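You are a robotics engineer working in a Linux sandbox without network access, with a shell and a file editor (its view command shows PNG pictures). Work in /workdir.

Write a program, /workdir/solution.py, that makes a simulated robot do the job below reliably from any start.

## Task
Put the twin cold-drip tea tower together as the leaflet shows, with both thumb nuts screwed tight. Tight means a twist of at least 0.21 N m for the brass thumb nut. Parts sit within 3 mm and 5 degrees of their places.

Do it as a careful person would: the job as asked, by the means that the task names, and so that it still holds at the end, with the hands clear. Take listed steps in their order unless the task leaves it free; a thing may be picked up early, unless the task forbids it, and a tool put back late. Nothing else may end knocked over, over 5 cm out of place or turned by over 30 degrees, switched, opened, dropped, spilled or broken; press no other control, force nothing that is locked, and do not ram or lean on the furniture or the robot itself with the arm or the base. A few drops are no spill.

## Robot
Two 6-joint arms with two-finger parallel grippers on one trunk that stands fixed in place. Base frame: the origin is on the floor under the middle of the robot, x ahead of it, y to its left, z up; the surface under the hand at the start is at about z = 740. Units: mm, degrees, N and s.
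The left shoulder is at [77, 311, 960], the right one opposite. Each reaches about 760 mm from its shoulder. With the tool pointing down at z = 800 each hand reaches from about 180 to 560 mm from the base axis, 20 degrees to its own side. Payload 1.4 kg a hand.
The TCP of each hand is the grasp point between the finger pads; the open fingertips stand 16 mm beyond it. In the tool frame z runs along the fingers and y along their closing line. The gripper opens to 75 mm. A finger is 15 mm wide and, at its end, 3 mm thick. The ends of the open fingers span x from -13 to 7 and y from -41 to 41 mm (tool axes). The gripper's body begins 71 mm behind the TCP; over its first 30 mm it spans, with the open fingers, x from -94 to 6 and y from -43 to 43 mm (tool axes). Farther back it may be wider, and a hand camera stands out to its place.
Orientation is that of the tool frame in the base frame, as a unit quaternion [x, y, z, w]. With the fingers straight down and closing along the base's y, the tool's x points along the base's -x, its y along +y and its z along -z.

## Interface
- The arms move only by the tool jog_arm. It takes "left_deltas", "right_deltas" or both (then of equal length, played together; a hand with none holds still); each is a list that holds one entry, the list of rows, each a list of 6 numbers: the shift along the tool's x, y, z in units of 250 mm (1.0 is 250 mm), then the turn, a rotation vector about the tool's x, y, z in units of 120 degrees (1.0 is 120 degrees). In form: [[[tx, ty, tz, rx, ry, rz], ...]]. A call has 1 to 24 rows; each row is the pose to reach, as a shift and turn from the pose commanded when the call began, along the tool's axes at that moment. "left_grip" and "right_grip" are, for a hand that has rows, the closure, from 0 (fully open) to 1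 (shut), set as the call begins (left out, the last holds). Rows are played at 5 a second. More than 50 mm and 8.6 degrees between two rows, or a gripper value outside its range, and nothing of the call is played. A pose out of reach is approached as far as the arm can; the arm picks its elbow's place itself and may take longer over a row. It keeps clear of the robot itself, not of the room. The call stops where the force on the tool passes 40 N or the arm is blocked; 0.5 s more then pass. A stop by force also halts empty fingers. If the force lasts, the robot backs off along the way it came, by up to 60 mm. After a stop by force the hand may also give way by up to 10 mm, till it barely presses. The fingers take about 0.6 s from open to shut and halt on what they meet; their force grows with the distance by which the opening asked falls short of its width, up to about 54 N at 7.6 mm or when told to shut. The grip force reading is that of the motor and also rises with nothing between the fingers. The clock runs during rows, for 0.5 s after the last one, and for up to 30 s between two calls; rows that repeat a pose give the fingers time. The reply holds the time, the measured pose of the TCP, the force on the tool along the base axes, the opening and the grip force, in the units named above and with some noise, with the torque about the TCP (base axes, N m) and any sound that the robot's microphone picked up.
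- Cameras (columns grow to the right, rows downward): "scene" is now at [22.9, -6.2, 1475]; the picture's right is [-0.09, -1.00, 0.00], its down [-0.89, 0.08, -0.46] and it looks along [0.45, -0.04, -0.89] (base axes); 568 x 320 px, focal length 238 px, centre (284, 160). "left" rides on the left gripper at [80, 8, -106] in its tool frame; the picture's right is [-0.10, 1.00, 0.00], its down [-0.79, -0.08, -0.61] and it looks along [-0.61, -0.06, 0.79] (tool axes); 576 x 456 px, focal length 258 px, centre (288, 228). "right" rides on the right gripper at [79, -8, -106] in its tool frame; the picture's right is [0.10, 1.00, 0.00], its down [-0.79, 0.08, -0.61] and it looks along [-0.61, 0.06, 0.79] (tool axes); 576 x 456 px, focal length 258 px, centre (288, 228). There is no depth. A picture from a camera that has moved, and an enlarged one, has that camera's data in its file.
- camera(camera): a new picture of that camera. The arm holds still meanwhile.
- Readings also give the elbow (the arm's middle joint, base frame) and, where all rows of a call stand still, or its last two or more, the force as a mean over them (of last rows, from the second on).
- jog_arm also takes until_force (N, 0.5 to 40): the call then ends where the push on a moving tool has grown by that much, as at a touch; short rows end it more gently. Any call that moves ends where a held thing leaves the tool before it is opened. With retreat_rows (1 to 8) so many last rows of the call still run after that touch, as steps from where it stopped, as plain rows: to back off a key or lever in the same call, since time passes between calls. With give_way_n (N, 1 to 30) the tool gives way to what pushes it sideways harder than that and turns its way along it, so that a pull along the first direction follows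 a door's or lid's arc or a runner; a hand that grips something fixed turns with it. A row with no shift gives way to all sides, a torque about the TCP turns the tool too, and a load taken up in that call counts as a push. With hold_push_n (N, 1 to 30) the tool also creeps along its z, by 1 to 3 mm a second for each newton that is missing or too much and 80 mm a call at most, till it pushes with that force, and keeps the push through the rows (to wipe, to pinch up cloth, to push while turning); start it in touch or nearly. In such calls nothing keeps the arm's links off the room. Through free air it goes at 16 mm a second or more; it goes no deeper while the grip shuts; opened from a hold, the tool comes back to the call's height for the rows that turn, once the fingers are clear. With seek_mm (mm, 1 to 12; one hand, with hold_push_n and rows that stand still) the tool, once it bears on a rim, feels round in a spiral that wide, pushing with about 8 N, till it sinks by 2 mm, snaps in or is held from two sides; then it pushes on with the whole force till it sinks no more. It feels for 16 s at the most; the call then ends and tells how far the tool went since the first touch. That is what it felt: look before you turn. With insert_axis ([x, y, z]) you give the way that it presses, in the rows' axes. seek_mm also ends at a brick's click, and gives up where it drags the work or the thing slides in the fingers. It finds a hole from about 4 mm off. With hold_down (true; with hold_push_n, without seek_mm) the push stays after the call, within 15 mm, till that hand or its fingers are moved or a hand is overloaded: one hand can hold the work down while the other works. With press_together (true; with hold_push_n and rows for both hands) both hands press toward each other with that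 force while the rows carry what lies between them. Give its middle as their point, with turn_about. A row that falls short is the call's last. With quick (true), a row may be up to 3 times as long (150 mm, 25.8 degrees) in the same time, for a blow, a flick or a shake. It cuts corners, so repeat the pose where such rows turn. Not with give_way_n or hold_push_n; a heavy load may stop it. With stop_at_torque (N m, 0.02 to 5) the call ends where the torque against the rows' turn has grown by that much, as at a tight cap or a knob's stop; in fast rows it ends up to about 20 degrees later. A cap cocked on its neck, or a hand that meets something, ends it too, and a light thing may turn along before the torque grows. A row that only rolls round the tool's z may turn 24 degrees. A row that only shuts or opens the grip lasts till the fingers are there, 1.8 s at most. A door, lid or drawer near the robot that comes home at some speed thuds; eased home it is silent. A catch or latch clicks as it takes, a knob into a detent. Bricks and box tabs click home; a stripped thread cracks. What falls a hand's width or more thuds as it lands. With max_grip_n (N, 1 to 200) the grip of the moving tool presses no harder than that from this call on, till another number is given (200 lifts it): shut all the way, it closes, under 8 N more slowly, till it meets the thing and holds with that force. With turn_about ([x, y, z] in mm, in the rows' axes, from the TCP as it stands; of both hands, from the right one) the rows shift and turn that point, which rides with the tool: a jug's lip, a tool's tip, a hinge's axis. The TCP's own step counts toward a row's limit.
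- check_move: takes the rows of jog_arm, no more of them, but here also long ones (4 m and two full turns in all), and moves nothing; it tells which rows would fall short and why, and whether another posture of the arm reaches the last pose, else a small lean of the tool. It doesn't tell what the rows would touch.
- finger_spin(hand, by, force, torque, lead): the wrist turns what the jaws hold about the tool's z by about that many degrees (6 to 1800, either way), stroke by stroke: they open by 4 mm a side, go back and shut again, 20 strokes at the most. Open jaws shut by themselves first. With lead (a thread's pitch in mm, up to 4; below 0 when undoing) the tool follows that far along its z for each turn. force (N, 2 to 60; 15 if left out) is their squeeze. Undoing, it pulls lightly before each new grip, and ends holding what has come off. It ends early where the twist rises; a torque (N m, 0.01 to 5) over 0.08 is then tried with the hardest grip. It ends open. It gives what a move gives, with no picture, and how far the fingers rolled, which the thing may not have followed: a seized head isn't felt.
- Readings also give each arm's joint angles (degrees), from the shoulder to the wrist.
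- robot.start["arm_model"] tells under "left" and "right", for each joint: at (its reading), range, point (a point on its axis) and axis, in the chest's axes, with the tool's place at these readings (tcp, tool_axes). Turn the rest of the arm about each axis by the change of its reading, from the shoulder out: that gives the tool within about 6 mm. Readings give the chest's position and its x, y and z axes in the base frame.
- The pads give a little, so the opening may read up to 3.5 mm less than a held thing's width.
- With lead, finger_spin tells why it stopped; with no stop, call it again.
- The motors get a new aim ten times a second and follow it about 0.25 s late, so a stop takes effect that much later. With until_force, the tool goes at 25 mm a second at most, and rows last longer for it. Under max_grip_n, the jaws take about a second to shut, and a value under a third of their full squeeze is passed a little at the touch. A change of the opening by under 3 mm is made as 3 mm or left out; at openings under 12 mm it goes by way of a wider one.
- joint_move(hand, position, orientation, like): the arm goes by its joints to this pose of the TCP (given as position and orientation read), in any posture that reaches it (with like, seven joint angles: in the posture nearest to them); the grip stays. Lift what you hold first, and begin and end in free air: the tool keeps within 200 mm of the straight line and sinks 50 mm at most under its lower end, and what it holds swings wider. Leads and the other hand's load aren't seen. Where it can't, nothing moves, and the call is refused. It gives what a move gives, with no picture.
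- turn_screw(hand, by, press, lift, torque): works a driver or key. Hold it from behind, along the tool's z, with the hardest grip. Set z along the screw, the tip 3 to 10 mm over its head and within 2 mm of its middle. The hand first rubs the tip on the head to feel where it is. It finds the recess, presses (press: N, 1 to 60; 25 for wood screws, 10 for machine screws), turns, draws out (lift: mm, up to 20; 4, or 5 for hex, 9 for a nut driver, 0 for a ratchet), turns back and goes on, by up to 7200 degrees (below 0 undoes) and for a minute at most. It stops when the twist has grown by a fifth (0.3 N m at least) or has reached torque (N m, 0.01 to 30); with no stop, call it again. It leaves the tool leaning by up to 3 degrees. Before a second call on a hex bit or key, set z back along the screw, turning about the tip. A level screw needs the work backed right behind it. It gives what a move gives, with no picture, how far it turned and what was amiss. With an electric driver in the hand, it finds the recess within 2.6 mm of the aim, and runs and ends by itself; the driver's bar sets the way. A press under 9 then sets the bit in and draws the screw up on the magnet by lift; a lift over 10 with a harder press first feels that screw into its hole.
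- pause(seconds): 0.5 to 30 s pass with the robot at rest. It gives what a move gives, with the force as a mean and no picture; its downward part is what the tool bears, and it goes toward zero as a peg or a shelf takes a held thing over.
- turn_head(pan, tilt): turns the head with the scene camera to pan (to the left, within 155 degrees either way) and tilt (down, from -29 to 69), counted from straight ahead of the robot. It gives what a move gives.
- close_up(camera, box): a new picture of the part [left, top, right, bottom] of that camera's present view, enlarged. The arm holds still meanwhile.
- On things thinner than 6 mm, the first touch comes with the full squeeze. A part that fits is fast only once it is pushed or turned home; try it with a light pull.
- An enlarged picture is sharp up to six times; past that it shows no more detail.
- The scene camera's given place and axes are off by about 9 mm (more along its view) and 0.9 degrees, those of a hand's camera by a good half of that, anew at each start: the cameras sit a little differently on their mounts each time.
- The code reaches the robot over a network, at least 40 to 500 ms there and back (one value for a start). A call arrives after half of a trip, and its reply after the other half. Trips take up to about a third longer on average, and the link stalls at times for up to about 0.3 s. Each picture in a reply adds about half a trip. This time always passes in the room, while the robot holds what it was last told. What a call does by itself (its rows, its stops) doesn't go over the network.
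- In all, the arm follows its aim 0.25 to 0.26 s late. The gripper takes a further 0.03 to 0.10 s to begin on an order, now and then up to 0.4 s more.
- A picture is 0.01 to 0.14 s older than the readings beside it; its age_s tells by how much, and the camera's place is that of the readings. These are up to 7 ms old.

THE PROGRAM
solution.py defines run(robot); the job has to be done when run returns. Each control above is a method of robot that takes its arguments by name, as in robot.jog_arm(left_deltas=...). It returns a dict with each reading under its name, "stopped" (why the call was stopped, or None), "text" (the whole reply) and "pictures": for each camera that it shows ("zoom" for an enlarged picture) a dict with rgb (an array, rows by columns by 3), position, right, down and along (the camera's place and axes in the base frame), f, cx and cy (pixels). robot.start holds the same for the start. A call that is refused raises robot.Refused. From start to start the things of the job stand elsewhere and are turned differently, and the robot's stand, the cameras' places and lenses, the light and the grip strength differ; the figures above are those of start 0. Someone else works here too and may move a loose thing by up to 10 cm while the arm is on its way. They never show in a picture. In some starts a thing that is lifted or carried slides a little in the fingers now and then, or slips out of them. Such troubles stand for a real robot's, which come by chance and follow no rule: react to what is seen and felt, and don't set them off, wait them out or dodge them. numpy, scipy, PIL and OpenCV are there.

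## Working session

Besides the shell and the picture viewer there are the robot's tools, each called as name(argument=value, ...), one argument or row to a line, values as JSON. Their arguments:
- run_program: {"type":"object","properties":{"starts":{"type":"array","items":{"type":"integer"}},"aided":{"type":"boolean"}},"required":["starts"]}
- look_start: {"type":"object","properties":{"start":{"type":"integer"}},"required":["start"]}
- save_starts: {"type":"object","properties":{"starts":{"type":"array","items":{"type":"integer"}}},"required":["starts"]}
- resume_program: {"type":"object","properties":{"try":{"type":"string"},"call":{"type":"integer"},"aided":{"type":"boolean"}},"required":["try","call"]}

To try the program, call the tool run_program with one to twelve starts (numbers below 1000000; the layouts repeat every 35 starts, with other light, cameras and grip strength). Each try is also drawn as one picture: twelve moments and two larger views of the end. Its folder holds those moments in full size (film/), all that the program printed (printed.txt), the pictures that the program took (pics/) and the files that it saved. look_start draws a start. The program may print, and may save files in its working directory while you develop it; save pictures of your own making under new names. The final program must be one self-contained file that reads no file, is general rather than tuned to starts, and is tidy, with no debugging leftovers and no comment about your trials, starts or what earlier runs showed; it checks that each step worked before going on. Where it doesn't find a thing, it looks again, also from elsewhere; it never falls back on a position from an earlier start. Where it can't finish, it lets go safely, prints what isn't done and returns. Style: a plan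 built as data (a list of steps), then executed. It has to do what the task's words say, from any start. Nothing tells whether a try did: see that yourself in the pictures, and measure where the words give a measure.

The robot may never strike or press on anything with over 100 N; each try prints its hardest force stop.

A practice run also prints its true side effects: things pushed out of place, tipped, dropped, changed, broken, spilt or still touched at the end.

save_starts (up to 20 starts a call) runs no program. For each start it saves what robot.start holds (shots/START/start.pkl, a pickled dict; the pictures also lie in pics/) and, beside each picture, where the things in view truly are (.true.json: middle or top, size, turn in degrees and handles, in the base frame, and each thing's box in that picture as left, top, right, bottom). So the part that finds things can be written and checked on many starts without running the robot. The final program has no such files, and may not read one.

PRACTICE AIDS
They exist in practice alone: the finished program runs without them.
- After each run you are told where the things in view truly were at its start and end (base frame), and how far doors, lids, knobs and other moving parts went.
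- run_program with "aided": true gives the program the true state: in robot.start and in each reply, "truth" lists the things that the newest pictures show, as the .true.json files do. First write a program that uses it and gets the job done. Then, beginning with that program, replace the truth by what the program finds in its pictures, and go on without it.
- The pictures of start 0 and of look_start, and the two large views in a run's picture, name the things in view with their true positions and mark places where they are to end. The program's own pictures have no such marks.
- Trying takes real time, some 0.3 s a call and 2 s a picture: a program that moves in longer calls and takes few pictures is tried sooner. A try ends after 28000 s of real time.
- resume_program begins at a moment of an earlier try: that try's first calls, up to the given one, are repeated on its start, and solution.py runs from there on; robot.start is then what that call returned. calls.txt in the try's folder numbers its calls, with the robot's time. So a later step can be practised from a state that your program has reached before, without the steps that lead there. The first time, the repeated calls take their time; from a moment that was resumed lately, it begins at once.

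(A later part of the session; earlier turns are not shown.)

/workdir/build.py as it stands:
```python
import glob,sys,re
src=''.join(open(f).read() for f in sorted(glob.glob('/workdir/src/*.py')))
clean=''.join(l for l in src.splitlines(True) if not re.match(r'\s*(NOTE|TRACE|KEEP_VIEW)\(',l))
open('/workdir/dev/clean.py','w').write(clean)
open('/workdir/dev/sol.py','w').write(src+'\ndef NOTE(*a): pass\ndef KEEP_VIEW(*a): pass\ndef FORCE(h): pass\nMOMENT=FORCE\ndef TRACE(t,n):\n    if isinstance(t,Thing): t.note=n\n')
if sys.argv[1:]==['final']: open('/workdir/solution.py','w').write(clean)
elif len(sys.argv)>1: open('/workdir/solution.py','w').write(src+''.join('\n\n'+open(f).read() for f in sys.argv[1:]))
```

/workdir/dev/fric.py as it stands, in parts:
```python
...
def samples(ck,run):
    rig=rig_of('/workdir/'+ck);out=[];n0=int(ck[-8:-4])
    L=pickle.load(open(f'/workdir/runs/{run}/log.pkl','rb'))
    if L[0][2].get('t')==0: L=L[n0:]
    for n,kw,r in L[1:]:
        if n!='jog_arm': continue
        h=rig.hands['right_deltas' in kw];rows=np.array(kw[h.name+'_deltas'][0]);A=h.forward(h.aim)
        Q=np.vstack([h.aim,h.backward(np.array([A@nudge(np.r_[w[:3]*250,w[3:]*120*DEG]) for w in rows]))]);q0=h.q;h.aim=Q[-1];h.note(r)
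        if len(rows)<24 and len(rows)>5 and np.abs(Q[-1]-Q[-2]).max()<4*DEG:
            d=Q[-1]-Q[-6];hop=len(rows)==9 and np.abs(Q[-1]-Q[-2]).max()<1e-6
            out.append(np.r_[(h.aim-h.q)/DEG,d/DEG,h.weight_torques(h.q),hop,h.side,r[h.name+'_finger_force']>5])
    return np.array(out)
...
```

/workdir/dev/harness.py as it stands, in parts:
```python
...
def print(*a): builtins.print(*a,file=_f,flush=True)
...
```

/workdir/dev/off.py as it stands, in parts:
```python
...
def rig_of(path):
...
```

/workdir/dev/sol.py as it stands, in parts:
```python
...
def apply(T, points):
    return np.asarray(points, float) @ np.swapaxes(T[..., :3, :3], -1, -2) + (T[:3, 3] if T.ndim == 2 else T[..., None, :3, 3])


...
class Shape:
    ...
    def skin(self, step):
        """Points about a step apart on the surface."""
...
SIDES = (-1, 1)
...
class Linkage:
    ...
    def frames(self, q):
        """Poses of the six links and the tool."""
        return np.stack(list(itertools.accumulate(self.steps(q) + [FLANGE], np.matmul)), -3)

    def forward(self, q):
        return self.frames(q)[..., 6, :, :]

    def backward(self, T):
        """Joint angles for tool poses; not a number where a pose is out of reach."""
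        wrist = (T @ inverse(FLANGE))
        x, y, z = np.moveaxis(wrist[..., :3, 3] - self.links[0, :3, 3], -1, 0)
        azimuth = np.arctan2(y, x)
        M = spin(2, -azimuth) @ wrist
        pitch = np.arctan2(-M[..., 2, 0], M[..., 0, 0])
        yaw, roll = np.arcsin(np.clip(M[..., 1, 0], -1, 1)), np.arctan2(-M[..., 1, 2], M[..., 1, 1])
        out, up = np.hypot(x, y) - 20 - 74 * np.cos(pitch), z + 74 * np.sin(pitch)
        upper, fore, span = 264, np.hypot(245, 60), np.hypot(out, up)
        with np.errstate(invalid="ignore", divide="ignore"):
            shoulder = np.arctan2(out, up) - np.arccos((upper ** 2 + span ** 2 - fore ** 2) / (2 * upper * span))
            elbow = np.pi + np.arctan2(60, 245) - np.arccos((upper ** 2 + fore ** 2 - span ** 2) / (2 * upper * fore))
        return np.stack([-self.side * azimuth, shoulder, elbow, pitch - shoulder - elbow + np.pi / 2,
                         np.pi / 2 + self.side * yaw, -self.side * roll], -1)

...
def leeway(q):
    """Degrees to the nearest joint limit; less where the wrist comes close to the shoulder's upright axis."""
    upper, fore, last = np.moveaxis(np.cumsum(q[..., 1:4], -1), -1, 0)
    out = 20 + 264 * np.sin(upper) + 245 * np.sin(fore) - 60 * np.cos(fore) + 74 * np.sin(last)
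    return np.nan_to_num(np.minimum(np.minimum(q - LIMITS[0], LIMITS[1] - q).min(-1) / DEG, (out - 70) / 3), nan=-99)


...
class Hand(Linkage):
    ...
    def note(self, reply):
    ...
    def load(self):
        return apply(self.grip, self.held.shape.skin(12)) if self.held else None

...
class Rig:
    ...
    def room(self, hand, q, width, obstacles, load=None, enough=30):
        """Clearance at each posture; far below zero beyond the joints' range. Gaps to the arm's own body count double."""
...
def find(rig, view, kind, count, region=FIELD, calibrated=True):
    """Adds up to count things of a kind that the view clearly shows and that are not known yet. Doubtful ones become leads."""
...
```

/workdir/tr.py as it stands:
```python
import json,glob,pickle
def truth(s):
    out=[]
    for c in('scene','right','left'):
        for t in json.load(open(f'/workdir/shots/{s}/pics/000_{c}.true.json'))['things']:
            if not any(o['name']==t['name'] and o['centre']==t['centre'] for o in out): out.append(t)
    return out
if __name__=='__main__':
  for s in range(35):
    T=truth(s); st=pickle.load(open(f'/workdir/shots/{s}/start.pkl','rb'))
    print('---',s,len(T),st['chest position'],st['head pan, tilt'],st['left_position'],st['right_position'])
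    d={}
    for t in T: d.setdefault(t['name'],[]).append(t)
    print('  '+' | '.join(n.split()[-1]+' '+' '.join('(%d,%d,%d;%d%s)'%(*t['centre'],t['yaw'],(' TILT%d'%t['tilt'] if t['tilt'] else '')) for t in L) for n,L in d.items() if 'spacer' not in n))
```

```bash
cd /workdir && cat src/20_shapes.py src/30_fitting.py
```

```text
# ---------------------------------------------------------------------------- shapes

FACES = 14


def padded(planes):
    return np.vstack([planes, np.repeat(planes[-1:], FACES - len(planes), 0)])


class Shape:
    """Visible edges (circles, sides of cones, straight lines) and convex solids of a rigid thing."""

    def __init__(self):
        self.rings, self.walls, self.lines = np.zeros((0, 4)), np.zeros((0, 6)), np.zeros((0, 2, 3))
        self.planes, self.corners, self.see_through = np.zeros((0, FACES, 4)), [], 0.6

    def ring(self, radius, z, at=(0, 0)):
        self.rings = np.vstack([self.rings, [*at, z, radius]])
        return self

    def line(self, a, b):
        self.lines = np.vstack([self.lines, [[a, b]]])
        return self

    def solid(self, planes, corners):
        self.planes = np.vstack([self.planes, [padded(planes)]])
        self.corners.append(np.array(corners, float))
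        return self

    def lathe(self, outline, rings=(), at=(0, 0)):
        """A turned body; outline and rings are (radius, height) pairs."""
        around = np.arange(12) * np.pi / 6
        c, s = np.cos(around), np.sin(around)
        for (r0, z0), (r1, z1) in zip(outline, outline[1:]):
            if z1 > z0:
                self.walls = np.vstack([self.walls, [*at, z0, r0, z1, r1]])
                slope = (r1 - r0) / (z1 - z0)
                sides = np.c_[c, s, -slope + 0 * c, slope * z0 - 0.98 * r0 - c * at[0] - s * at[1]]
                corners = [np.c_[at[0] + r * c, at[1] + r * s, z + 0 * c] for r, z in ((r0, z0), (r1, z1))]
                self.solid(np.vstack([sides / np.hypot(1, slope), [[0, 0, -1, z0], [0, 0, 1, -z1]]]), np.vstack(corners))
        for radius, z in rings:
            self.ring(radius, z, at)
        return self

    def lined(self, radius, low, high, wall):
        """Adds the inner face of a transparent wall."""
        self.walls, self.see_through = np.vstack([self.walls, [0, 0, low, radius - wall, high, radius - wall]]), wall + 0.6
        return self.ring(radius - wall, high)

    def join(self, shape, T):
        """Adds another shape that stands upright at a pose."""
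        x, y, z = apply(T, shape.centre()) - shape.centre()
        for ring in shape.rings:
            self.rings = np.vstack([self.rings, [*apply(T, ring[:3]), ring[3]]])
        for wall in shape.walls:
            self.walls = np.vstack([self.walls, wall + (x, y, z, 0, z, 0)])
        self.lines = np.vstack([self.lines, apply(T, shape.lines)])
        self.planes = np.vstack([self.planes, grown(shape.planes_at(T), self.see_through - shape.see_through)])
        self.corners += [apply(T, corners) for corners in shape.corners]
        return self

    def hull(self, corners):
        return self.solid(np.unique(ConvexHull(corners).equations.round(4), axis=0), corners)

    def box(self, xs, ys, zs, edges=True):
        corners = np.array(list(itertools.product(xs, ys, zs)), float)
        for a, b in itertools.combinations(corners, 2):
            if edges and (a != b).sum() == 1:
                self.line(a, b)
        return self.hull(corners)

    @functools.cache
    def centre(self):
        corners = np.vstack(self.corners)
        return (corners.min(0) + corners.max(0)) / 2

    @functools.cache
    def core(self):
        """Points well inside the bulkiest solid."""
        corners = max(self.corners, key=lambda c: ConvexHull(c).volume)
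        shares = np.random.default_rng(0).dirichlet(np.full(len(corners), 2 / len(corners)), 30)
        return 0.9 * shares @ corners + 0.1 * corners.mean(0)

    @functools.cache
    def skin(self, step):
        """Points about a step apart on the surface."""
        points = list(self.corners)
        for corners in self.corners:
            for triangle in corners[ConvexHull(corners).simplices]:
                n = int(2 * np.linalg.norm(np.ptp(triangle, axis=0)) / step) + 1
                i, j = np.tril_indices(n + 1)
                points.append(np.c_[n - i, j, i - j] @ triangle / n)
        points = np.vstack(points)
        return points[distinct(points, 0.8 * step, len(points))]

    def planes_at(self, T):
        return self.planes @ inverse(T)

    def contour(self, eye, step):
        """Points about a step apart on the edges as seen from eye, their tangents and edge numbers."""
        points, tangents = [], []
        segments = list(self.lines)
        for x, y, z0, r0, z1, r1 in self.walls:
            radius_at_eye = r0 + (r1 - r0) * (eye[2] - z0) / (z1 - z0)
            cosine = radius_at_eye / max(np.hypot(eye[0] - x, eye[1] - y), 1e-6)
            if abs(cosine) < 0.97:
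                for a in np.arctan2(eye[1] - y, eye[0] - x) + np.arccos(cosine) * np.array([-1, 1]):
                    segments.append(np.array([[x + r * np.cos(a), y + r * np.sin(a), z] for r, z in ((r0, z0), (r1, z1))]))
        for a, b in segments:
            count = int(min(np.linalg.norm(b - a) / step, 40))
            points.append(a + (b - a) * ((np.arange(count) + 1) / (count + 1))[:, None])
            tangents.append(np.tile(unit(b - a), (count, 1)))
        for x, y, z, radius in self.rings:
            a = np.linspace(0, 2 * np.pi, int(np.clip(2 * np.pi * radius / step, 8, 48)), endpoint=False)
            points.append(np.c_[x + radius * np.cos(a), y + radius * np.sin(a), z + 0 * a])
            tangents.append(np.c_[-np.sin(a), np.cos(a), 0 * a])
        edges = np.repeat(np.arange(len(points)), [len(p) for p in points])
        return np.vstack(points), np.vstack(tangents), edges


def hidden(points, eye, planes):
    """Which points lie behind one of the convex solids, seen from eye."""
    if not len(planes) or not len(points):
        return np.zeros(len(points), bool)
    if len(points) > 2000:
        return np.concatenate([hidden(chunk, eye, planes) for chunk in np.array_split(points, len(points) // 1000)])
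    at_eye = (planes[..., :3] @ eye + planes[..., 3]).astype(np.float32)
    at_point = (planes[..., :3] @ points.T + planes[..., 3:]).astype(np.float32)
    near = ~((at_eye > 0) & (at_point.min(2) > 0)).any(1)
    at_eye, at_point = at_eye[near][..., None], at_point[near]
    rise = at_eye - at_point
    crossing = -at_point / np.where(np.abs(rise) < 1e-6, 1e-6, rise)
    enters = np.where(rise <= -1e-6, crossing, 0).max(1)
    leaves = np.where(rise > -1e-6, crossing, 1).min(1)
    return (np.maximum(enters, 0) < np.minimum(leaves, 1)).any(0)


def grown(planes, margin):
    return planes - np.array([0, 0, 0, margin])


ROD_X, SEAT_X, SLAB, ROD_TOP = 112.0, 45.0, 22.0, 264.0
SIDES = (-1, 1)


def base_shape():
    shape = Shape().box((-135, 135), (-55, 55), (0, SLAB))
    for side in SIDES:
        shape.lathe([(3.95, SLAB), (3.95, 160), (3.95, 240), (3.7, 262), (3.1, ROD_TOP)], [(3.0, ROD_TOP)], (side * ROD_X, 0))
        shape.ring(26.7, SLAB, (side * SEAT_X, 0))
    return shape


def shelf_shape():
    shape = Shape().box((-130, 130), (-28, 28), (0, 12))
    for side, z in itertools.product(SIDES, (0, 12)):
        shape.ring(4.8, z, (side * ROD_X, 0)).ring(12, z, (side * SEAT_X, 0))
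    return shape


def vessel_shape(radius, height, wall):
    outline = [(7.8, 0), (10.9, 5), (10.9, 20), (radius - 1.8, 20), (radius, 22), (radius, height)]
    return Shape().lathe(outline, [(7.8, 0), (radius - 1.8, 20), (radius, height)]).lined(radius, 26, height, wall)


def leaflet_shape():
    corners = [(-212, 2, 3), (212, 2, 3), (212, 155, 265), (-212, 155, 265)]
    shape = Shape().hull(np.array(corners + [(-212, 175, 0), (212, 175, 0)], float))
    for k in range(4):
        shape.line(corners[k - 1], corners[k])
    return shape


SHAPES = {
    "base": base_shape(),
    "shelf": shelf_shape(),
    "spacer": Shape().lathe([(11.92, 0), (11.92, 100)], [(11.92, 0), (11.92, 100), (5.9, 0), (5.9, 100)]),
    "flask": Shape().lathe([(25.2, 0), (29, 9), (29, 50), (20, 70), (21, 79)], [(25.2, 0), (21, 79), (17.9, 79)]),
    "chamber": vessel_shape(23, 72, 3),
    "tank": vessel_shape(28, 92, 2),
    "filter": Shape().lathe([(18.5, 1.4), (18.5, 5), (2, 5), (2, 52), (6.45, 52), (6.45, 66.5), (5, 68)],
                            [(18.5, 1.4), (18.5, 5), (6.45, 52), (5, 68)]),
    "lid": Shape().lathe([(24.5, 0), (24.5, 6.5), (28.5, 6.5), (28.5, 19)], [(28.5, 6.5), (28.5, 19), (5.4, 19)]),
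    "nut": Shape().lathe([(14.7, 0), (14.7, 16)], [(14.7, 0), (14.7, 16), (4.1, 0), (4.1, 16)]),
    "needle": Shape().lathe([(2, 0), (2, 77), (8.8, 77), (8.8, 93), (7.3, 95)], [(8.8, 77), (7.3, 95)]),
    "caddy": Shape().box((-125, 125), (-25, 85), (0, 8)).box((-125, 125), (35, 85), (8, 80)),
    "rack": Shape().box((-148, 148), (-35, 35), (0, 28)),
    "leaflet": leaflet_shape(),
}
# The things that are not round, and the headings in degrees at which they are looked for.
BULKY = {"base": (0, 180), "shelf": (0, 180), "rack": (0, 180), "caddy": (-180, 0), "leaflet": (-130, -50)}


class Thing:
    """Something at a pose. Once it belongs to the tower, its seat is its proper pose on the base."""

    def __init__(self, shape, T, kind=None):
        self.shape, self.T, self.kind, self.seat = shape, T, kind, None

    def planes(self):
        return self.shape.planes_at(self.T)

    def corners(self):
        return apply(self.T, np.vstack(self.shape.corners))

    def centre(self):
        return apply(self.T, self.shape.centre())


def standing(T):
    return T[2, 2] > np.cos(12 * DEG)


def planes_of(things):
    return np.vstack([np.zeros((0, FACES, 4))] + [thing.planes() for thing in things])


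# ---------------------------------------------------------------------------- fitting outlines to pictures

GRAZING = 6.0         # mm; an edge that this much shift of the eye would hide cannot be told from the one before it


class View:
    """A picture with its lens, and the solids of the robot that hide things in it."""

    def __init__(self, rgb, f, centre, blockers=np.zeros((0, FACES, 4))):
        self.rgb, self.f, self.centre, self.blockers = rgb, f, np.array(centre) - 0.5, blockers
        self.size = np.array(rgb.shape[1::-1])
        self.forget()
        self.grain = max(0.35, np.median(np.linalg.norm(np.diff(self.smooth()[::3], axis=1), axis=2)))

    def forget(self):
        self._smooth, self._lines = None, {}

    def smooth(self):
        if self._smooth is None:
            self._smooth = cv2.GaussianBlur(self.rgb.astype(np.float32), (0, 0), 0.6)
        return self._smooth

    def line_field(self, blur):
        """Direction of the edge at each pixel as a doubled angle, with a length that tends to 1 on clear edges."""
        if 0 not in self._lines:
            image = cv2.GaussianBlur(self.smooth(), (0, 0), 0.6)
            gx, gy = (cv2.Sobel(image, -1, *d, scale=1 / 8) for d in ((1, 0), (0, 1)))
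            xx, yy, xy = (np.einsum("ijk,ijk->ij", a, b) for a, b in ((gx, gx), (gy, gy), (gx, gy)))
            self._lines[0] = np.dstack([xx - yy, 2 * xy]) / (xx + yy + np.float32(1.2 * self.grain) ** 2)[..., None]
        if blur not in self._lines:
            self._lines[blur] = cv2.GaussianBlur(self._lines[0], (0, 0), blur) * np.float32(np.hypot(1, blur / 1.5))
        return self._lines[blur]

    def project(self, local):
        return local[..., :2] / np.maximum(local[..., 2:], 1) * self.f + self.centre

    def inside(self, pixels, border=3):
        return ((pixels >= border) & (pixels <= self.size - 1 - border)).all(-1)

    def visible(self, camera, local, solids):
        """Which points, given in the camera's frame, are in the picture with nothing before them."""
        keep = self.inside(self.project(local)) & (local[:, 2] > 18)
        keep[keep] = ~hidden(local[keep], np.zeros(3), np.vstack([solids @ camera, self.blockers]))
        return keep

    def outline(self, camera, shape, T, others, spacing=5):
        """The visible points of a shape's edges, their normals in the picture, their edge numbers, and pixels per mm."""
        relative = inverse(camera) @ T
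        scale = self.f / np.linalg.norm(apply(relative, shape.centre()))
        eye = inverse(relative)[:3, 3]
        points, tangents, edges = shape.contour(eye, spacing / scale)
        local = apply(relative, points)
        along = self.project(apply(relative, points + 0.1 * tangents)) - self.project(local)
        keep = np.linalg.norm(along, axis=1) * np.abs(local[:, 2]) > 0.015 * self.f
        for side in SIDES:
            keep[keep] = ~hidden(points[keep], eye + side * GRAZING * UP, grown(shape.planes, -shape.see_through))
        keep[keep] = self.visible(camera, local[keep], grown(others, -0.6))
        return points[keep], unit(along[keep])[:, ::-1] * (1, -1), edges[keep], scale

    def covered(self):
        """Which pixels show the robot."""
        grid = np.stack(np.meshgrid(*(np.arange(3, n, 6) for n in self.size)), -1)
        rays = np.dstack([(grid - self.centre) / self.f, np.ones(grid.shape[:2])])
        coarse = hidden(2000 * rays.reshape(-1, 3), np.zeros(3), self.blockers).reshape(grid.shape[:2])
        return cv2.resize(coarse.astype(np.uint8), tuple(self.size), interpolation=cv2.INTER_NEAREST) > 0

    def tints(self):
        """Logarithms of red and of blue over green at each pixel."""
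        logs = np.log(self.smooth() + 4)
        return logs[..., ::2] - logs[..., 1:2]

    def pick(self, image, pixels):
        """Values of an image of the picture's size at the pixels."""
        x = np.clip(pixels[..., 0] + 0.5, 0, self.size[0] - 1).astype(np.int32)
        y = np.clip(pixels[..., 1] + 0.5, 0, self.size[1] - 1).astype(np.int32)
        return np.take(image.reshape(-1, *image.shape[2:]), y * self.size[0] + x, axis=0)

    def match(self, pixels, normals, blur=0):
        """How well edges run through the pixels; the last axes are samples and coordinates."""
        doubled = np.c_[normals[:, 0] ** 2 - normals[:, 1] ** 2, 2 * normals[:, 0] * normals[:, 1]].astype(np.float32)
        found = self.pick(self.line_field(blur), pixels)
        return found.reshape(*found.shape[:-2], -1) @ doubled.ravel() / len(normals)

    def edge_offsets(self, pixels, normals, reach):
        """Distance along each normal to the nearest clear edge, and how clear that edge is (0 to 1)."""
        steps = np.arange(-np.ceil(reach) - 1.5, np.ceil(reach) + 1.6, 0.5)
        along = np.c_[-normals[:, 1], normals[:, 0]]
        grid = pixels[:, None] + steps[:, None] * normals[:, None]
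        colours = sum(cv2.remap(self.smooth(), (grid + k * along[:, None]).astype(np.float32), None,
                                cv2.INTER_LINEAR, borderMode=cv2.BORDER_REPLICATE) for k in (-2, -1, 0, 1, 2)) / 5
        slope = np.linalg.norm(colours[:, 3:] - colours[:, :-3], axis=2) / 1.5
        slope = (slope[:, 1:] + slope[:, :-1]) / 2
        steps = steps[2:-2]
        left, middle, right = slope[:, :-2], slope[:, 1:-1], slope[:, 2:]
        clear = middle ** 2 / (middle ** 2 + (2 * self.grain) ** 2)
        merit = np.where((middle >= left) & (middle > right),
                         clear * middle ** 0.3 * np.exp(-0.5 * (steps[1:-1] / (0.6 * reach)) ** 2), 0)
        best = np.arange(len(pixels)), merit.argmax(1)
        bend = np.minimum(left[best] - 2 * middle[best] + right[best], -1e-6)
        offsets = steps[1:-1][best[1]] + np.clip(0.25 * (left[best] - right[best]) / bend, -0.25, 0.25)
        return offsets, np.where(merit[best] > 0, clear[best], 0)


class Node:
    """A pose: its parent's, then a fixed step, then a twist made of the unknowns in columns."""

    def __init__(self, parent, step, columns=None, basis=None):
        self.parent, self.step, self.columns, self.basis = parent, step, columns, basis


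def under(parent, node):
    """The same chain of steps and unknowns, hung from another node."""
    return parent if node is None else Node(under(parent, node.parent), node.step, node.columns, node.basis)


class Sighting:
    """One shape in one picture, and what its edges say about the pose between them."""

    def __init__(self, view, camera, node, shape, others, slack):
        self.view, self.camera, self.node, self.shape, self.others, self.slack = view, camera, node, shape, others, slack
        self.points, self.quality, self.count, self.used = None, 0.0, 0, False


class Adjustment:
    """Least-squares estimate of linked poses from outlines in pictures. All unknowns have unit priors."""

    def __init__(self):
        self.x, self.sightings, self.cache = np.zeros(0), [], {}
        self.random = np.random.default_rng(0)

    def unknowns(self, count):
        self.x, self.cache = np.r_[self.x, np.zeros(count)], {}
        return np.arange(len(self.x) - count, len(self.x))

    def node(self, step, basis=None, parent=None):
        return Node(parent, step, None if basis is None else self.unknowns(basis.shape[1]), basis)

    def evaluate(self, node):
        """The node's pose, and the derivative of its twist about the base origin by the unknowns."""
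        if node is None:
            return np.eye(4), np.zeros((6, len(self.x)))
        if node not in self.cache:
            T, slope = self.evaluate(node.parent)
            T = T @ node.step
            if node.basis is not None:
                before, T, slope = T[:3, :3], T @ nudge(node.basis @ self.x[node.columns]), slope.copy()
                turns = (before + T[:3, :3]) / 2 @ node.basis[3:]
                slope[:, node.columns] += np.vstack([before @ node.basis[:3] + skew(T[:3, 3]) @ turns, turns])
            self.cache[node] = T, slope
        return self.cache[node]

    def pose(self, node):
        return self.evaluate(node)[0]

    def relative_slope(self, s):
        return self.evaluate(s.node)[1] - self.evaluate(s.camera)[1]

    def project(self, s):
        """Pixels of the sighting's points and their derivatives by a twist about the base origin."""
        camera, world = self.pose(s.camera), apply(self.pose(s.node), s.points)
        local = apply(inverse(camera), world)
        depth = np.maximum(local[:, 2:], 1)
        by_point = np.stack([camera[:3, k] - camera[:3, 2] * local[:, k:k + 1] / depth for k in (0, 1)], 1)
        by_point *= (s.view.f / depth)[..., None]
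        return s.view.project(local), np.concatenate([by_point, np.cross(world[:, None], by_point)], 2)

    def sample(self, s):
        camera, T = self.pose(s.camera), self.pose(s.node)
        s.points, s.normals, s.edges, _ = s.view.outline(camera, s.shape, T, s.others)
        s.count, s.scale = len(s.points), s.view.f / apply(inverse(camera) @ T, s.points)[:, 2]
        return s.count >= 12

    def measure(self, s, reach):
        s.used = self.sample(s)
        s.quality = 0.0
        if s.used:
            pixels = self.project(s)[0]
            offsets, s.clear = s.view.edge_offsets(pixels, s.normals, reach)
            s.targets = pixels + offsets[:, None] * s.normals
            s.tolerance = np.hypot(0.35 * reach, s.slack * s.scale)
            s.quality = np.mean(s.clear * np.exp(-0.5 * offsets ** 2 / (0.8 ** 2 + (2 * s.slack * s.scale) ** 2)))

    def normal_equations(self):
        matrix, vector = np.eye(len(self.x)), -self.x
        for s in self.sightings:
            if s.used:
                pixels, slopes = self.project(s)
                misses, rows = ((s.targets - pixels) * s.normals).sum(1), np.einsum("ij,ijk->ik", s.normals, slopes)
                trust = s.clear ** 2 / (1 + (misses / s.tolerance) ** 2) ** 2
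                shared = (0.2 ** 2 + (s.slack * s.scale) ** 2) * np.bincount(s.edges, trust)[s.edges]
                weighted = rows.T * (trust / (0.4 ** 2 + shared))
                relative = self.relative_slope(s)
                matrix += relative.T @ (weighted @ rows) @ relative
                vector = vector + relative.T @ (weighted @ misses)
        return matrix, vector

    def solve(self, rounds=2):
        for _ in range(rounds):
            self.x, self.cache = self.x + np.linalg.solve(*self.normal_equations()), {}

    def covariance(self):
        return np.linalg.inv(self.normal_equations()[0])

    def doubt(self, node, point=(0, 0, 0), against=None):
        """Standard deviation in mm of a point on the node along its worst direction."""
        T, slope = self.evaluate(node)
        slope = slope - self.evaluate(against)[1]
        rows = slope[:3] - skew(apply(T, point)) @ slope[3:]
        return np.sqrt(np.linalg.eigvalsh(rows @ self.covariance() @ rows.T)[-1])

    def search(self, s, again=True):
        """Estimates, within what is not yet known, at which the outline meets the edges best."""
        before = self.x
        if not self.sample(s):
            return [before]
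        covariance, relative = self.covariance(), self.relative_slope(s)
        pick = slice(None, None, max(1, s.count // 120))
        pixels, slopes = (a[pick] for a in self.project(s))
        flat = slopes.reshape(-1, 6)
        metric = np.linalg.cholesky(flat.T @ flat / len(pixels) + 1e-9 * np.eye(6)).T @ relative
        variances, axes = np.linalg.eigh(metric @ covariance @ metric.T)
        sigmas = np.sqrt(np.maximum(variances, 1e-9))
        if sigmas[-1] < 0.6:
            return [before]
        modes = covariance @ metric.T @ axes / sigmas
        shifts = (flat @ relative @ modes).astype(np.float32)
        trials = self.random.normal(size=(int(np.clip(40 * sigmas[-1] * sigmas[-2], 150, 2500)), 6)) * 1.3
        trials[0] = 0
        for blur in [b for b in (5, 2.5, 1.2) if b < 0.5 * sigmas[-1]] + [0, 0, 0]:
            places = pixels.astype(np.float32) + (trials.astype(np.float32) @ shifts.T).reshape(len(trials), -1, 2)
            trials = trials[np.argsort(0.004 * (trials ** 2).sum(1) - s.view.match(places, s.normals[pick], blur))]
            peaks = trials[distinct(trials * sigmas, 2 + blur, 6)]
            best, scatter = np.vstack([trials[:6], peaks]), np.minimum(0.7, max(0.5, 0.6 * blur) / sigmas)
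            trials = np.vstack([best, np.repeat(best, 25, 0) + self.random.normal(size=(25 * len(best), 6)) * scatter])
        if again and np.linalg.norm(peaks[0] * sigmas) > 12:
            self.x, self.cache = before + modes @ peaks[0], {}
            return self.search(s, False)[:2] + [before]
        peaks = np.vstack([peaks[:2], np.zeros(6)])
        return [before + modes @ peak for peak in peaks[distinct(peaks * sigmas, 1.5, 3)]]

    def see(self, view, camera, node, shape, others, slack=0.15, least=0.3):
        """Adds a sighting and updates the estimate; takes it back if the outline is not in the picture."""
        s = Sighting(view, camera, node, shape, others, slack)
        before, known, outcomes = self.x, self.normal_equations()[0], []
        starts = self.search(s)
        self.sightings.append(s)
        for start in starts:
            self.x, self.cache = start, {}
            for reach in (3, 2):
                self.measure(s, reach)
                self.solve()
            self.measure(s, 2)
            outcomes.append((s.quality - 0.003 * (self.x - before) @ known @ (self.x - before), self.x))
        self.x, self.cache = max(outcomes, key=lambda outcome: outcome[0])[1], {}
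        self.measure(s, 2)
        if s.quality < least:
            self.sightings.pop()
            s.used, self.x, self.cache = False, before, {}
        return s

    def polish(self, rounds=1):
        for _ in range(rounds):
            for s in self.sightings:
                self.measure(s, 2)
                s.view.forget()
            self.solve()
```

```bash
cd /workdir && cat dev/x2.py | head -70; cat dev/brief.sh; cat dev/final.py; grep -n -B8 -A3 "needle cannot" runs/030_start161/out.txt | cut -c1-170 | head -60
```

```text
def rub2(rig,hand,T,radius,force,mu,lag):
    rows=np.arange(24);share=np.interp(rows,(1,19,22),(0,1,0));ph=rig.random.uniform(0,6.3)
    e=np.c_[np.cos(rows+ph),np.sin(rows+ph),0*rows];t=np.c_[-e[:,1],e[:,0],0*rows]
    q=hand.angles_for(moved(T,radius*share[:,None]*e));on=np.interp(rows,(-1,2,20,23),(0,1,1,0))[:,None];mv=np.interp(rows,(0,3,20,22),(0,1,1,0))[:,None]
    F=on*(-force*UP)+mv*mu*force*t
    st=np.array([hand.strain(a,f) for a,f in zip(q,F)])
    rig.play(hand,q+hand.bias+st+lag*mv*LAG*np.tanh(np.gradient(q,axis=0)/(0.05*DEG)))
def trial(rig,hand,step,seat,variant,off):
    depth=step.entry-step.z;points=key_points(step.kind);S=moved(seat,off)
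    rig.glide(hand,moved(seat,(depth+HOVER+4)*UP)@inverse(hand.grip),5)
    rig.settle(hand,moved(S,(depth+HOVER)*UP)@inverse(hand.grip),UP,0.8,apply(hand.grip,points),3)
    h0=apply(inverse(seat),hand.held.T[:3,3])
    rig.glide(hand,moved(S,max(depth-7,0)*UP)@inverse(hand.grip),2)
    h1=apply(inverse(seat),hand.held.T[:3,3]);h2=h1;res='direct'
    if h1[2]>depth-2.5:
        T=moved(S,(h1[2]-1.0)*UP)@inverse(hand.grip)
        if variant=='A': rub(rig,hand,moved(S,max(depth-7,0,h1[2]-6)*UP)@inverse(hand.grip),4.5)
        elif variant=='B': rub2(rig,hand,T,8,1.5,0,0)
        elif variant=='C': rub2(rig,hand,T,4,1.5,0.35,1)
        elif variant=='D': rub2(rig,hand,T,5,0.8,0.35,1)
        elif variant=='E': rub2(rig,hand,T,5,2.5,0.5,1)
        rig.glide(hand,moved(S,max(depth-4,0)*UP)@inverse(hand.grip),2)
        h2=apply(inverse(seat),hand.held.T[:3,3]);res='IN' if h2[2]<depth-2.5 else 'out'
    print('TRIAL',step.kind,variant,res,fmt(h0),fmt(h1),fmt(h2))
    return res,h2
def run(robot):
    rig,extra=begin(robot);spy=rig.robot
    try:
        if not extra: carry_out(rig,PLAN[0]);checkpoint(rig,'done 0',step=1)
        for step,count in ((PLAN[4],15),(PLAN[14+rig.random.integers(2)],30)):
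          try:
            parts=[t for t in rig.loose() if t.kind==step.kind];seat=seat_of(rig,step)
            op=plan_transfer(rig,parts,seat,rise_of(step));hand=op.grasp.hand
            take(rig,op.part,op.grasp);raise_hand(rig,hand,40)
            rig.travel(hand,hand.angles_for(moved(seat,rise_of(step)*UP)@inverse(hand.grip)))
            seat=line_up(rig,hand,step);ins=[]
            for k in range(count):
                a=rig.random.uniform(0,6.3);c=np.mean(ins,0)*(1,1,0) if ins else np.zeros(3)
                res,h=trial(rig,hand,step,seat,'ABCDE'[k%5],seat[:3,:3]@(c+2.2*np.array([np.cos(a),np.sin(a),0])))
                if res!='out': ins.append(h)
            print('CENTRE',fmt(np.mean(ins,0)),fmt(np.std(ins,0)))
            rig.glide(hand,moved(seat,(step.entry-step.z+15)*UP)@inverse(hand.grip),5)
            set_aside(rig,hand)
          except Trouble as t: print('TROUBLE',t);free_hands(rig,step)
    except Exception: print(traceback.format_exc())
    finally: spy.save();print('END',spy.stamp())
for d in "$@"; do echo "== $d"; grep -vE '^  #' $d/out.txt | grep -v '^STEP' | awk '/^CK/{l=$0;next}{if(l)print l;l="";print}' | cut -c1-200; done
import sys,re,numpy as np,glob
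SEATS={'spacer':[(112,812),(112,924)],'flask':[(45,796)],'shelf':[(0,868),(0,980)],'chamber':[(45,890)],'filter':[(45,913)],'nut':[(112,994)],'tank':[(45,1012)],'lid':[(45,1060)],'needle':[(45,1040)]}
for run in sorted(sys.argv[1:]):
    L=[]
    for l in open(run+'/truth.txt'):
        m=re.match(r'#(\d+) (.*) \[(.*)\] (\S+) (\S+)',l)
        if m: L.append((int(m[1]),m[2].split()[-1],np.array(eval(m[3])),float(m[4]) if m[4]!='None' else 0,float(m[5]) if m[5]!='None' else 0))
    B=[e for e in L if e[1]=='base']
    if not B: print(run,'no base');continue
    b=B[-1];a=np.radians(b[3]);R=np.array([[np.cos(a),np.sin(a)],[-np.sin(a),np.cos(a)]])
    if R[0,0]>0: R=-R
    o=[]
    for k,S in SEATS.items():
        w=[]
        for x,z in S:
            for s in ((-1,1) if x else (1,)):
                c=[(R@(e[2][:2]-b[2][:2])-(s*x,0),e[2][2]-z,e[4]) for e in L if e[1]==k]
                c=[e for e in c if np.hypot(*e[0])<12 and abs(e[1])<14]
                w.append('%.1f/%d%s'%(np.hypot(*c[-1][0]),c[-1][1],'/t%d'%c[-1][2] if c[-1][2]>1 else '') if c else '-')
        o.append(k[:2]+' '+' '.join(w))
    print(run[5:],'base moved %.0f'%np.linalg.norm(B[0][2]-b[2]),'|',' | '.join(o))
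907-  #895 doubt [0.48 0.45] grip change [-0.09 0.05 -0.08 -0.02 0.55 0.08]
908-  #895 entered? [0.94 70.73] 77
909-  #895 home? 2.76 70.73
910-  #896 lower 55.73 64.73 height 57.34 [0.93 -0.79 57.34 -0.12 0.16 0.31] [3.3 -4.4 4.3]
911-  #897 lower 0 3.50 height 2.99 [1.48 1.18 2.99 -0.32 0.47 0.17] [0.1 -0.4 1]
912-  #899    locate needle 2 [0 0] [10 0]
913-  #899    locate needle 7 [0 0] [10 0]
914-  #899    locate needle 16 [0 0] [10 0]
915:fit part: needle at -45 mm along, 253 mm up: the needle cannot be made out between the fingers
916-  #914 tower 2 0.81 1042 [-0.82 0.54 0 0 0 -0.01]
917-  #918    locate needle 3 [0.92 0.82] [52 85]
918-  #918    locate needle 10 [0.94 0.82] [52 84]
--
955-  #950 entered? [3.42 69.83] 77
956-  #950 home? 3.69 69.83
957-  #951 lower 54.83 63.83 height 55.78 [-0.53 0.58 55.78 -0.08 -0.14 0.29] [-0.3 0.1 2.4]
958-  #952 lower 0 3.50 height 3.86 [0.01 -0.3 3.86 -0.22 0.16 0.57] [-0.8 -0.3 0.8]
959-  #953 lower 0 3.50 height 1.96 [-0.84 0.81 1.96 -0.21 0.37 0.25] [0.3 -1.3 2.7]
960-  #955    locate needle 2 [0 0] [11 0]
961-  #955    locate needle 7 [0 0] [11 0]
962-  #955    locate needle 16 [0 0] [11 0]
963:fit part: needle at 45 mm along, 253 mm up: the needle cannot be made out between the fingers
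964-  #969 tower 2 0.79 1056 [-0.91 0.3 0 0 0 -0.01]
965-  #973    locate needle 3 [0.93 0.94] [53 75]
966-  #973    locate needle 10 [0.94 0.93] [53 75]
```

```bash
cd /workdir && cat dev/off.py dev/t_why.py dev/t_survey.py dev/par.sh; for r in 153 163 166; do grep -n -B4 -A1 "fell short" runs/030_start$r/out.txt | cut -c1-420 | head -14; done
```

```text
# offline rig from a checkpoint, and views from stored pickles
import os,sys,pickle,time,glob;sys.path[:0]=['/workdir/dev','/workdir']
import sol
from sol import *
np.set_printoptions(precision=1,suppress=True,linewidth=170)
def rig_of(path):
    st=pickle.load(open(path,'rb'))
    class R: start=st['start']
    rig=Rig(R)
    for k in 'head_lens head_error lost refuted leads caddy_load'.split():
        if k in st: setattr(rig,k,st[k])
    maps=sorted(glob.glob(os.path.dirname(path)+'/v/*_map.pkl'));maps=[m for m in maps if int(os.path.basename(m)[:4])<=st['n']]
    for m in maps[:1]+maps[1:][-1:]: rig.map=TableMap(rig,views_of(rig,m)[0])
    for d in st['things']:
        t=Thing(SHAPES[d['kind']],d['T'],d['kind']);t.__dict__.update(d);rig.things.append(t)
    rig.base=rig.things[st['base']]
    for h,d in zip(rig.hands,st['hands']): h.__dict__.update(d);h.held=None if d['held'] is None else rig.things[d['held']]
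    return rig
def views_of(rig,path):
    out=[]
    for d in pickle.load(open(path,'rb')):
        v=View(np.ascontiguousarray(cv2.imdecode(d['jpg'],1)[:,:,::-1]),d['f'],d['centre']+.5,d['blockers'])
        v.hand=next((h for h in rig.hands if h.name==d['hand']),None);v.given,v.turn,v.stances=d['given'],d['turn'],dict(zip(rig.hands,d['stances']));v.things=d['things']
        for h in rig.hands: h.q,h.drift=np.array(v.stances[h][0]),v.stances[h][1]
        out.append(v)
    return out
def fmt(a):
    if isinstance(a,(list,tuple,np.ndarray)) and len(a) and not isinstance(a[0],str): return str(np.round(np.array(a,float),2).tolist()).replace(', ',' ').replace('.0 ',' ').replace('.0]',']')
    return '%.2f'%a if isinstance(a,float) else str(a)
def talk(): sol.NOTE=lambda *a:print('  ',*map(fmt,a))
# which obstacle limits the seat / the parts at a checkpoint
from off import *
rig=rig_of(sys.argv[1]);step=PLAN[pickle.load(open(sys.argv[1],'rb'))['extra']['step']];print(step,rig.base.T[:2,3],heading(rig.base.T)/DEG)
parts=[t for t in rig.loose() if t.kind==step.kind];seat=seat_of(rig,step)
def best(site): return {k[0].name[0]+str(k[1].height):round(float(v.max()),1) for k,v in site.eases.items()}
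for name,mk in [('seat',lambda r:Site(r,parts[0],seat,rise_of(step),False))]+[(str(p.centre()),lambda r,p=p:Site(r,p,frames_of(p)[0],MANNERS[p.kind].lift)) for p in parts]:
    s=mk(rig);print(name,best(s),round(s.scope()))
    for t in sorted(rig.things,key=lambda t:np.linalg.norm((t.centre()-s.T[:3,3])[:2]))[:14]:
        r=copy.copy(rig);r.things=[o for o in rig.things if o is not t];s2=mk(r)
        if s2.scope()>s.scope()*1.2+1: print('   without',t.kind,t.centre(),best(s2),round(s2.scope()))
from off import *
import re
from tr import truth
for run in sorted(sys.argv[1:]):
    s=int(run.split('start')[1]);txt=open(run+'/out.txt').read();cks=sorted(glob.glob(run+'/ck_*'))
    if not cks: print(run,txt[-300:]);continue
    rig=rig_of(cks[0]);T=truth(s%35);tb=[t for t in T if 'base' in t['name']][0]
    bad=[]
    for t in T:
        k=t['name'].split()[-1];d=min([np.linalg.norm(np.array(t['centre'])-u.centre()) for u in rig.things if u.kind==k]+[999])
        if d>14: bad.append((k,int(d)))
    weak=[l.strip() for l in txt.splitlines() if re.search(r' (lead|found) ',l) and (m:=re.search(r'\[(\S+) (\S+) \d+\]$',l)) and float(m[1])+min(.9,float(m[2]))<1.33]
    print(s,s%35,lacking(rig),bad,'searches',txt.count('searching'),re.findall(r'CK done 0 (.*)',txt),[l for l in txt.splitlines() if l.startswith('survey')])
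    for w in weak: print('      ',w)
# par.sh script args... : runs the script on the args in two processes
export OPENBLAS_NUM_THREADS=1; s=$1; shift; printf '%s\n' "$@" | xargs -P2 -n1 python3 $s 2>&1
496-  #496    locate shelf 3 [0.98 0.96] [100 65]
497-  #496    locate shelf 12 [0.98 0.96] [100 65]
498-  #496 confirm sh:0.98/100 | sh:0.96/65
499-  #496 confirmed [0.33 0.19 0.56 1.25 -0.49 0.18]
500:fit part: shelf at 0 mm along, 234 mm up: the left arm fell short
501-  #508 tower 2 0.83 692 [-0.09 -0.03 0 0 0 0.07]
--
504-  #512    locate shelf 3 [0.91 0.96] [211 68]
505-  #512    locate shelf 12 [0.91 0.96] [212 68]
506-  #512 confirm sh:0.91/211 | sh:0.96/68
507-  #512 confirmed [-0.49 0.48 0.41 -0.2 0.32 -0.07]
508:fit part: shelf at 0 mm along, 234 mm up: the left arm fell short
509-  #522 tower 2 0.83 691 [-0.14 0.09 0 0 0 0.07]
--
509-CK done 12 [#512 t1008 real1525 cpu173 246MB]
510-STEP 13 fit part: shelf at 0 mm along, 234 mm up
511-  #512 drag left 5.90 35 40 40 140 [51.91 3.11 0] 50
512-  #512 drag right 4.30 35 -20 30 260 [51.91 3.11 0] 5
513:fit part: shelf at 0 mm along, 234 mm up: the left arm fell short
514-  #525 tower 2 0.76 695 [0.74 0.05 0 0 0 -0.08]
563-  #530    locate shelf 3 [0.94 0.97] [108 89]
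564-  #530    locate shelf 12 [0.94 0.97] [108 89]
565-  #530 confirm sh:0.94/108 | sh:0.97/89
566-  #530 confirmed [0.2 -0.11 1.29 -0.7 -0.04 0.06]
567:fit part: shelf at 0 mm along, 234 mm up: the left arm fell short
568-  #544 tower 2 0.79 705 [-0.31 -0.77 0 0 0 0.05]
```

```bash
cd /workdir && export OPENBLAS_NUM_THREADS=1 && python3 build.py && cat > dev/t_short.py <<'E'
from off import *
for run in sys.argv[1:]:
    log=pickle.load(open(run+'/log.pkl','rb'));rig=rig_of(sorted(glob.glob(run+'/ck_*'))[0])
    for n,(name,kw,r) in enumerate(log):
        t=r.get('text','')
        if 'out of reach' in t:
            h=rig.hands['right_deltas' in kw];h.note(r)
            i=t.find('out of reach');print(run,n,h.name,np.degrees(h.q),h.forward(h.q)[:3,3],'leeway',leeway(h.q),'room',rig.room(h,h.q[None],h.width,[],None),len(kw[h.name+'_deltas'][0]));print('   ',t[max(0,i-100):i+420].replace('\n',' | '))
E
python3 dev/t_short.py runs/030_start153 runs/030_start163 runs/030_start166 runs/030_start168 | cut -c1-600 | head -40
```

```text
runs/030_start153 500 left [  5.5  37.4 129.7  64.6  86.2 104.7] [168.9 235.8 788.4] leeway 13.279234945965763 room [30.] 6
    int angles: [5.5, 37.3, 0.0, 129.8, 64.4, 86.3, 104.7] | left_elbow: [239.0, 283.0, 1170.0] | left hand out of reach, approached as far as the arm can: row 2 (row 2: the arm would meet the robot's body; short by 7.0 mm and 0.0 degrees) | right_position: [24.9, -499.2, 1014.9] | right_orientation: [0.764, 0.644, -0.032, 0.03] | right_contact_force: [-0.3, -1.5, 0.3] | right_moment: [-0.03, -0.01, 0.0] | right_width: 36.9 | right_finger_force: 0.1 | right_joint angles: [-100.1, -9.6, 0.0, 104.7, 79.9, 89.8, -0.3] | right_elbow: [64.0, -
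runs/030_start153 513 left [   3.8   30.5  129.7   67.4   73.1 -102.9] [178.2 284.8 804.3] leeway 15.060942991816603 room [30.] 4
    nt angles: [3.8, 30.5, 0.0, 129.7, 67.4, 73.1, -102.9] | left_elbow: [213.8, 290.0, 1187.1] | left hand out of reach, approached as far as the arm can: row 3 (row 3: the arm would meet the robot's body; short by 4.0 mm and 0.0 degrees) | right_position: [24.9, -499.2, 1015.0] | right_orientation: [0.764, 0.644, -0.033, 0.03] | right_contact_force: [0.6, 0.3, -1.0] | right_moment: [-0.02, 0.0, -0.02] | right_width: 36.9 | right_finger_force: 0.1 | right_joint angles: [-100.1, -9.7, 0.0, 104.7, 79.9, 89.8, -0.3] | right_elbow: [64.0, -2
runs/030_start153 528 left [  5.7  36.6 130.4  63.9  86.3 104.6] [168.2 235.8 788.6] leeway 13.350413789870693 room [30.] 6
    int angles: [5.7, 36.5, 0.0, 130.5, 63.8, 86.3, 104.6] | left_elbow: [236.1, 282.1, 1172.0] | left hand out of reach, approached as far as the arm can: row 1 (row 1: the arm would meet the robot's body; short by 5.0 mm and 0.0 degrees) | right_position: [24.9, -499.1, 1015.1] | right_orientation: [0.764, 0.644, -0.033, 0.03] | right_contact_force: [-0.4, -0.5, -0.7] | right_moment: [0.02, 0.01, -0.01] | right_width: 36.9 | right_finger_force: 0.0 | right_joint angles: [-100.1, -9.7, 0.0, 104.7, 79.9, 89.8, -0.3] | right_elbow: [64.0, 
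runs/030_start163 513 left [ 33.9   7.7 127.8  56.9  51.4 -70.4] [191.1 125.8 867.5] leeway 31.14849740140616 room [30.] 17
    int angles: [34.0, 7.6, 0.0, 127.9, 56.8, 51.4, -70.3] | left_elbow: [106.0, 269.1, 1222.1] | left hand out of reach, approached as far as the arm can: row 16 (row 16: the arm would meet the robot's body; short by 23.0 mm and 0.0 degrees) | right_position: [23.3, -498.1, 1014.4] | right_orientation: [0.764, 0.643, -0.036, 0.029] | right_contact_force: [-0.8, 0.4, -0.1] | right_moment: [-0.02, 0.05, -0.02] | right_width: 25.6 | right_finger_force: 0.0 | right_joint angles: [-100.3, -10.1, 0.0, 105.3, 79.5, 90.0, -0.6] | right_elbow: [6
runs/030_start166 532 left [ 56.4  24.9 118.4  46.   93.2 -28. ] [222.5 109.6 809.2] leeway 42.03349567098232 room [4.3] 9
    nt angles: [56.4, 24.9, 0.0, 118.5, 45.9, 93.2, -28.0] | left_elbow: [132.9, 191.0, 1199.1] | left hand out of reach, approached as far as the arm can: row 1 (row 1: the arm would meet the robot's body; short by 8.0 mm and 1.0 degrees) | right_position: [26.1, -498.2, 1015.7] | right_orientation: [0.765, 0.643, -0.032, 0.029] | right_contact_force: [-1.0, -0.4, -0.3] | right_moment: [0.02, -0.06, 0.01] | right_width: 25.5 | right_finger_force: 0.1 | right_joint angles: [-99.9, -9.9, 0.0, 104.8, 80.1, 89.8, 0.0] | right_elbow: [64.0, -
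```

```bash
cd /workdir && export OPENBLAS_NUM_THREADS=1 && cat > dev/t_short.py <<'E'
from off import *
rig=rig_of(sorted(glob.glob('runs/030_start153/ck_*'))[0])
def boxd(p):
    lo,hi=np.array([-200,-402,850]),np.array([166,402,892]);return np.linalg.norm(np.maximum(np.maximum(lo-p,p-hi),0),axis=-1)
names='tcp f-40 body-80 bodyfar motor cam wrist j5 j4'.split()
def feats(h,q):
    F=h.frames(q);T=F[6]
    P=np.vstack([apply(T,[(0,0,0),(-20,0,-40),(0,0,-80),(-90,0,-80),(-55,0,-130),(80,0,-115)]),F[5][:3,3],F[3][:3,3],apply(F[2],(120,0,60))])
    sk=apply(T,h.body.skin(15));fg=apply(T,np.vstack([s+(0,sd*h.width/2,0) for sd,s in zip(SIDES,h.finger_skins)]))
    return np.r_[boxd(P),boxd(sk).min(),boxd(fg).min()]
ok=[]
for run in sorted(glob.glob('runs/0[23]*/log.pkl')):
    try: log=pickle.load(open(run,'rb'))
    except Exception: continue
    for n,(name,kw,r) in enumerate(log):
        if name!='jog_arm': continue
        h=rig.hands['right_deltas' in kw];h.note(r);t=r['text']
        f=feats(h,h.q)
        if 'out of reach' in t:
            print('SHORT',run[5:18],n,h.name,h.forward(h.q)[:3,3],np.degrees(h.q),f,h.width,t[t.find('(row'):][:70].replace('\n',' '))
        else: ok.append((f,run[5:18],n,h.forward(h.q)[:3,3],h.width))
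print(names,'skin fingers');A=np.array([o[0] for o in ok]);print(len(A),A.min(0))
for k in np.argsort(A[:,-2:].min(1))[:14]: print(*ok[k])
E
python3 dev/t_short.py | cut -c1-260
```

```text
SHORT 030_start153/ 500 left [168.9 235.8 788.4] [  5.5  37.4 129.7  64.6  86.2 104.7] [ 61.7  46.4  66.8  55.5  98.7 102.3 128.6 193.4 235.4  19.4  18.3] 0.0 (row 2: the arm would meet the robot's body; short by 7.0 mm and 0.0 d
SHORT 030_start153/ 513 left [178.2 284.8 804.3] [   3.8   30.5  129.7   67.4   73.1 -102.9] [ 47.3  43.   70.1  69.8 107.3  95.7 137.  205.4 249.2  31.7  23.7] 0.0 (row 3: the arm would meet the robot's body; short by 4.0 mm and 0.0 d
SHORT 030_start153/ 528 left [168.2 235.8 788.6] [  5.7  36.6 130.4  63.9  86.3 104.6] [ 61.4  45.4  65.3  54.4  97.1 100.4 126.8 191.7 235.4  18.   17.2] 0.0 (row 1: the arm would meet the robot's body; short by 5.0 mm and 0.0 d
SHORT 030_start163/ 513 left [191.1 125.8 867.5] [ 33.9   7.7 127.8  56.9  51.4 -70.4] [ 25.1  46.8  73.8 102.  134.1  87.  162.7 229.4 289.6  46.8  16.5] 0.0 (row 16: the arm would meet the robot's body; short by 23.0 mm and 0.0
SHORT 030_start166/ 532 left [222.5 109.6 809.2] [ 56.4  24.9 118.4  46.   93.2 -28. ] [ 69.7  60.2  59.9  68.   76.1  69.9  99.9 164.4 249.1  16.1   0. ] 75.0 (row 1: the arm would meet the robot's body; short by 8.0 mm and 1.0 d
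['tcp', 'f-40', 'body-80', 'bodyfar', 'motor', 'cam', 'wrist', 'j5', 'j4'] skin fingers
9532 [ 16.3  29.4  33.7  46.9  62.3  19.5  59.6  67.8 125.    1.9   0. ]
[ 69.7  60.2  59.9  68.   76.1  69.9  99.9 164.4 249.1  16.1   0. ] 030_start166/ 531 [222.5 109.6 809.2] 75.0
[ 90.1  69.1  60.   79.4  76.   43.1  85.6 139.7 245.3  16.1   0.5] 030_start143/ 562 [231.5 214.8 788.2] 75.2
[ 82.7  69.2  62.1  85.1  85.3  43.1  97.7 154.4 254.7  18.1   0.9] 030_start143/ 561 [234.1 215.6 803.1] 75.2
[158.3 146.5 109.3 193.  152.9  31.7 147.6 181.4 273.8   1.9 107.9] 030_start153/ 326 [ 296.9 -491.   866.3] 65.5
[ 82.2  72.7  97.6  57.8 101.2 152.2 130.7 181.2 253.6  24.4   2.5] 030_start143/ 237 [234.8  11.2 805. ] 69.6
[ 72.1  71.   64.6 102.3 109.3  45.1 125.7 186.7 273.1  21.3   2.8] 030_start143/ 558 [237.3 213.7 839. ] 75.2
[ 60.3  63.6  70.5  73.6 100.2  97.  129.9 197.6 272.   27.6   2.9] 030_start166/ 528 [226.  102.6 843.6] 75.0
[ 91.1  71.5  62.7  82.6  79.1  45.1  88.6 142.  246.3  18.8   3.1] 030_start143/ 563 [234.4 214.7 789.8] 75.2
[101.4  77.5  77.5  67.1  70.7 110.6  73.2  67.8 180.2  23.4   3.4] 030_start166/ 552 [231.4  82.8 772.5] 74.7
[ 66.8  38.5  49.   46.9  74.8  70.3  99.4 152.1 236.5   4.1  11.8] 030_start163/ 531 [174.5 120.5 783.7] 0.0
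[ 91.4  58.6  58.4  47.7  73.8  81.9  93.5 135.7 220.4   4.4  12.9] 030_start163/ 534 [175.6 118.2 759.1] 0.0
[ 72.2  60.2  69.6  51.8  85.4  96.1 112.9 172.9 240.2  12.    4.7] 030_start167/ 314 [ 228.4 -133.3  813.7] 33.2
[ 92.2  72.6  73.6  69.4  72.6 101.7  76.9  79.6 193.5  25.1   5. ] 030_start166/ 551 [232.5  64.3 786.1] 74.7
[ 91.1  72.2  73.2  70.   72.9 100.2  77.3  81.2 195.1  25.3   5.3] 030_start166/ 550 [232.9  65.4 788.2] 74.7
```

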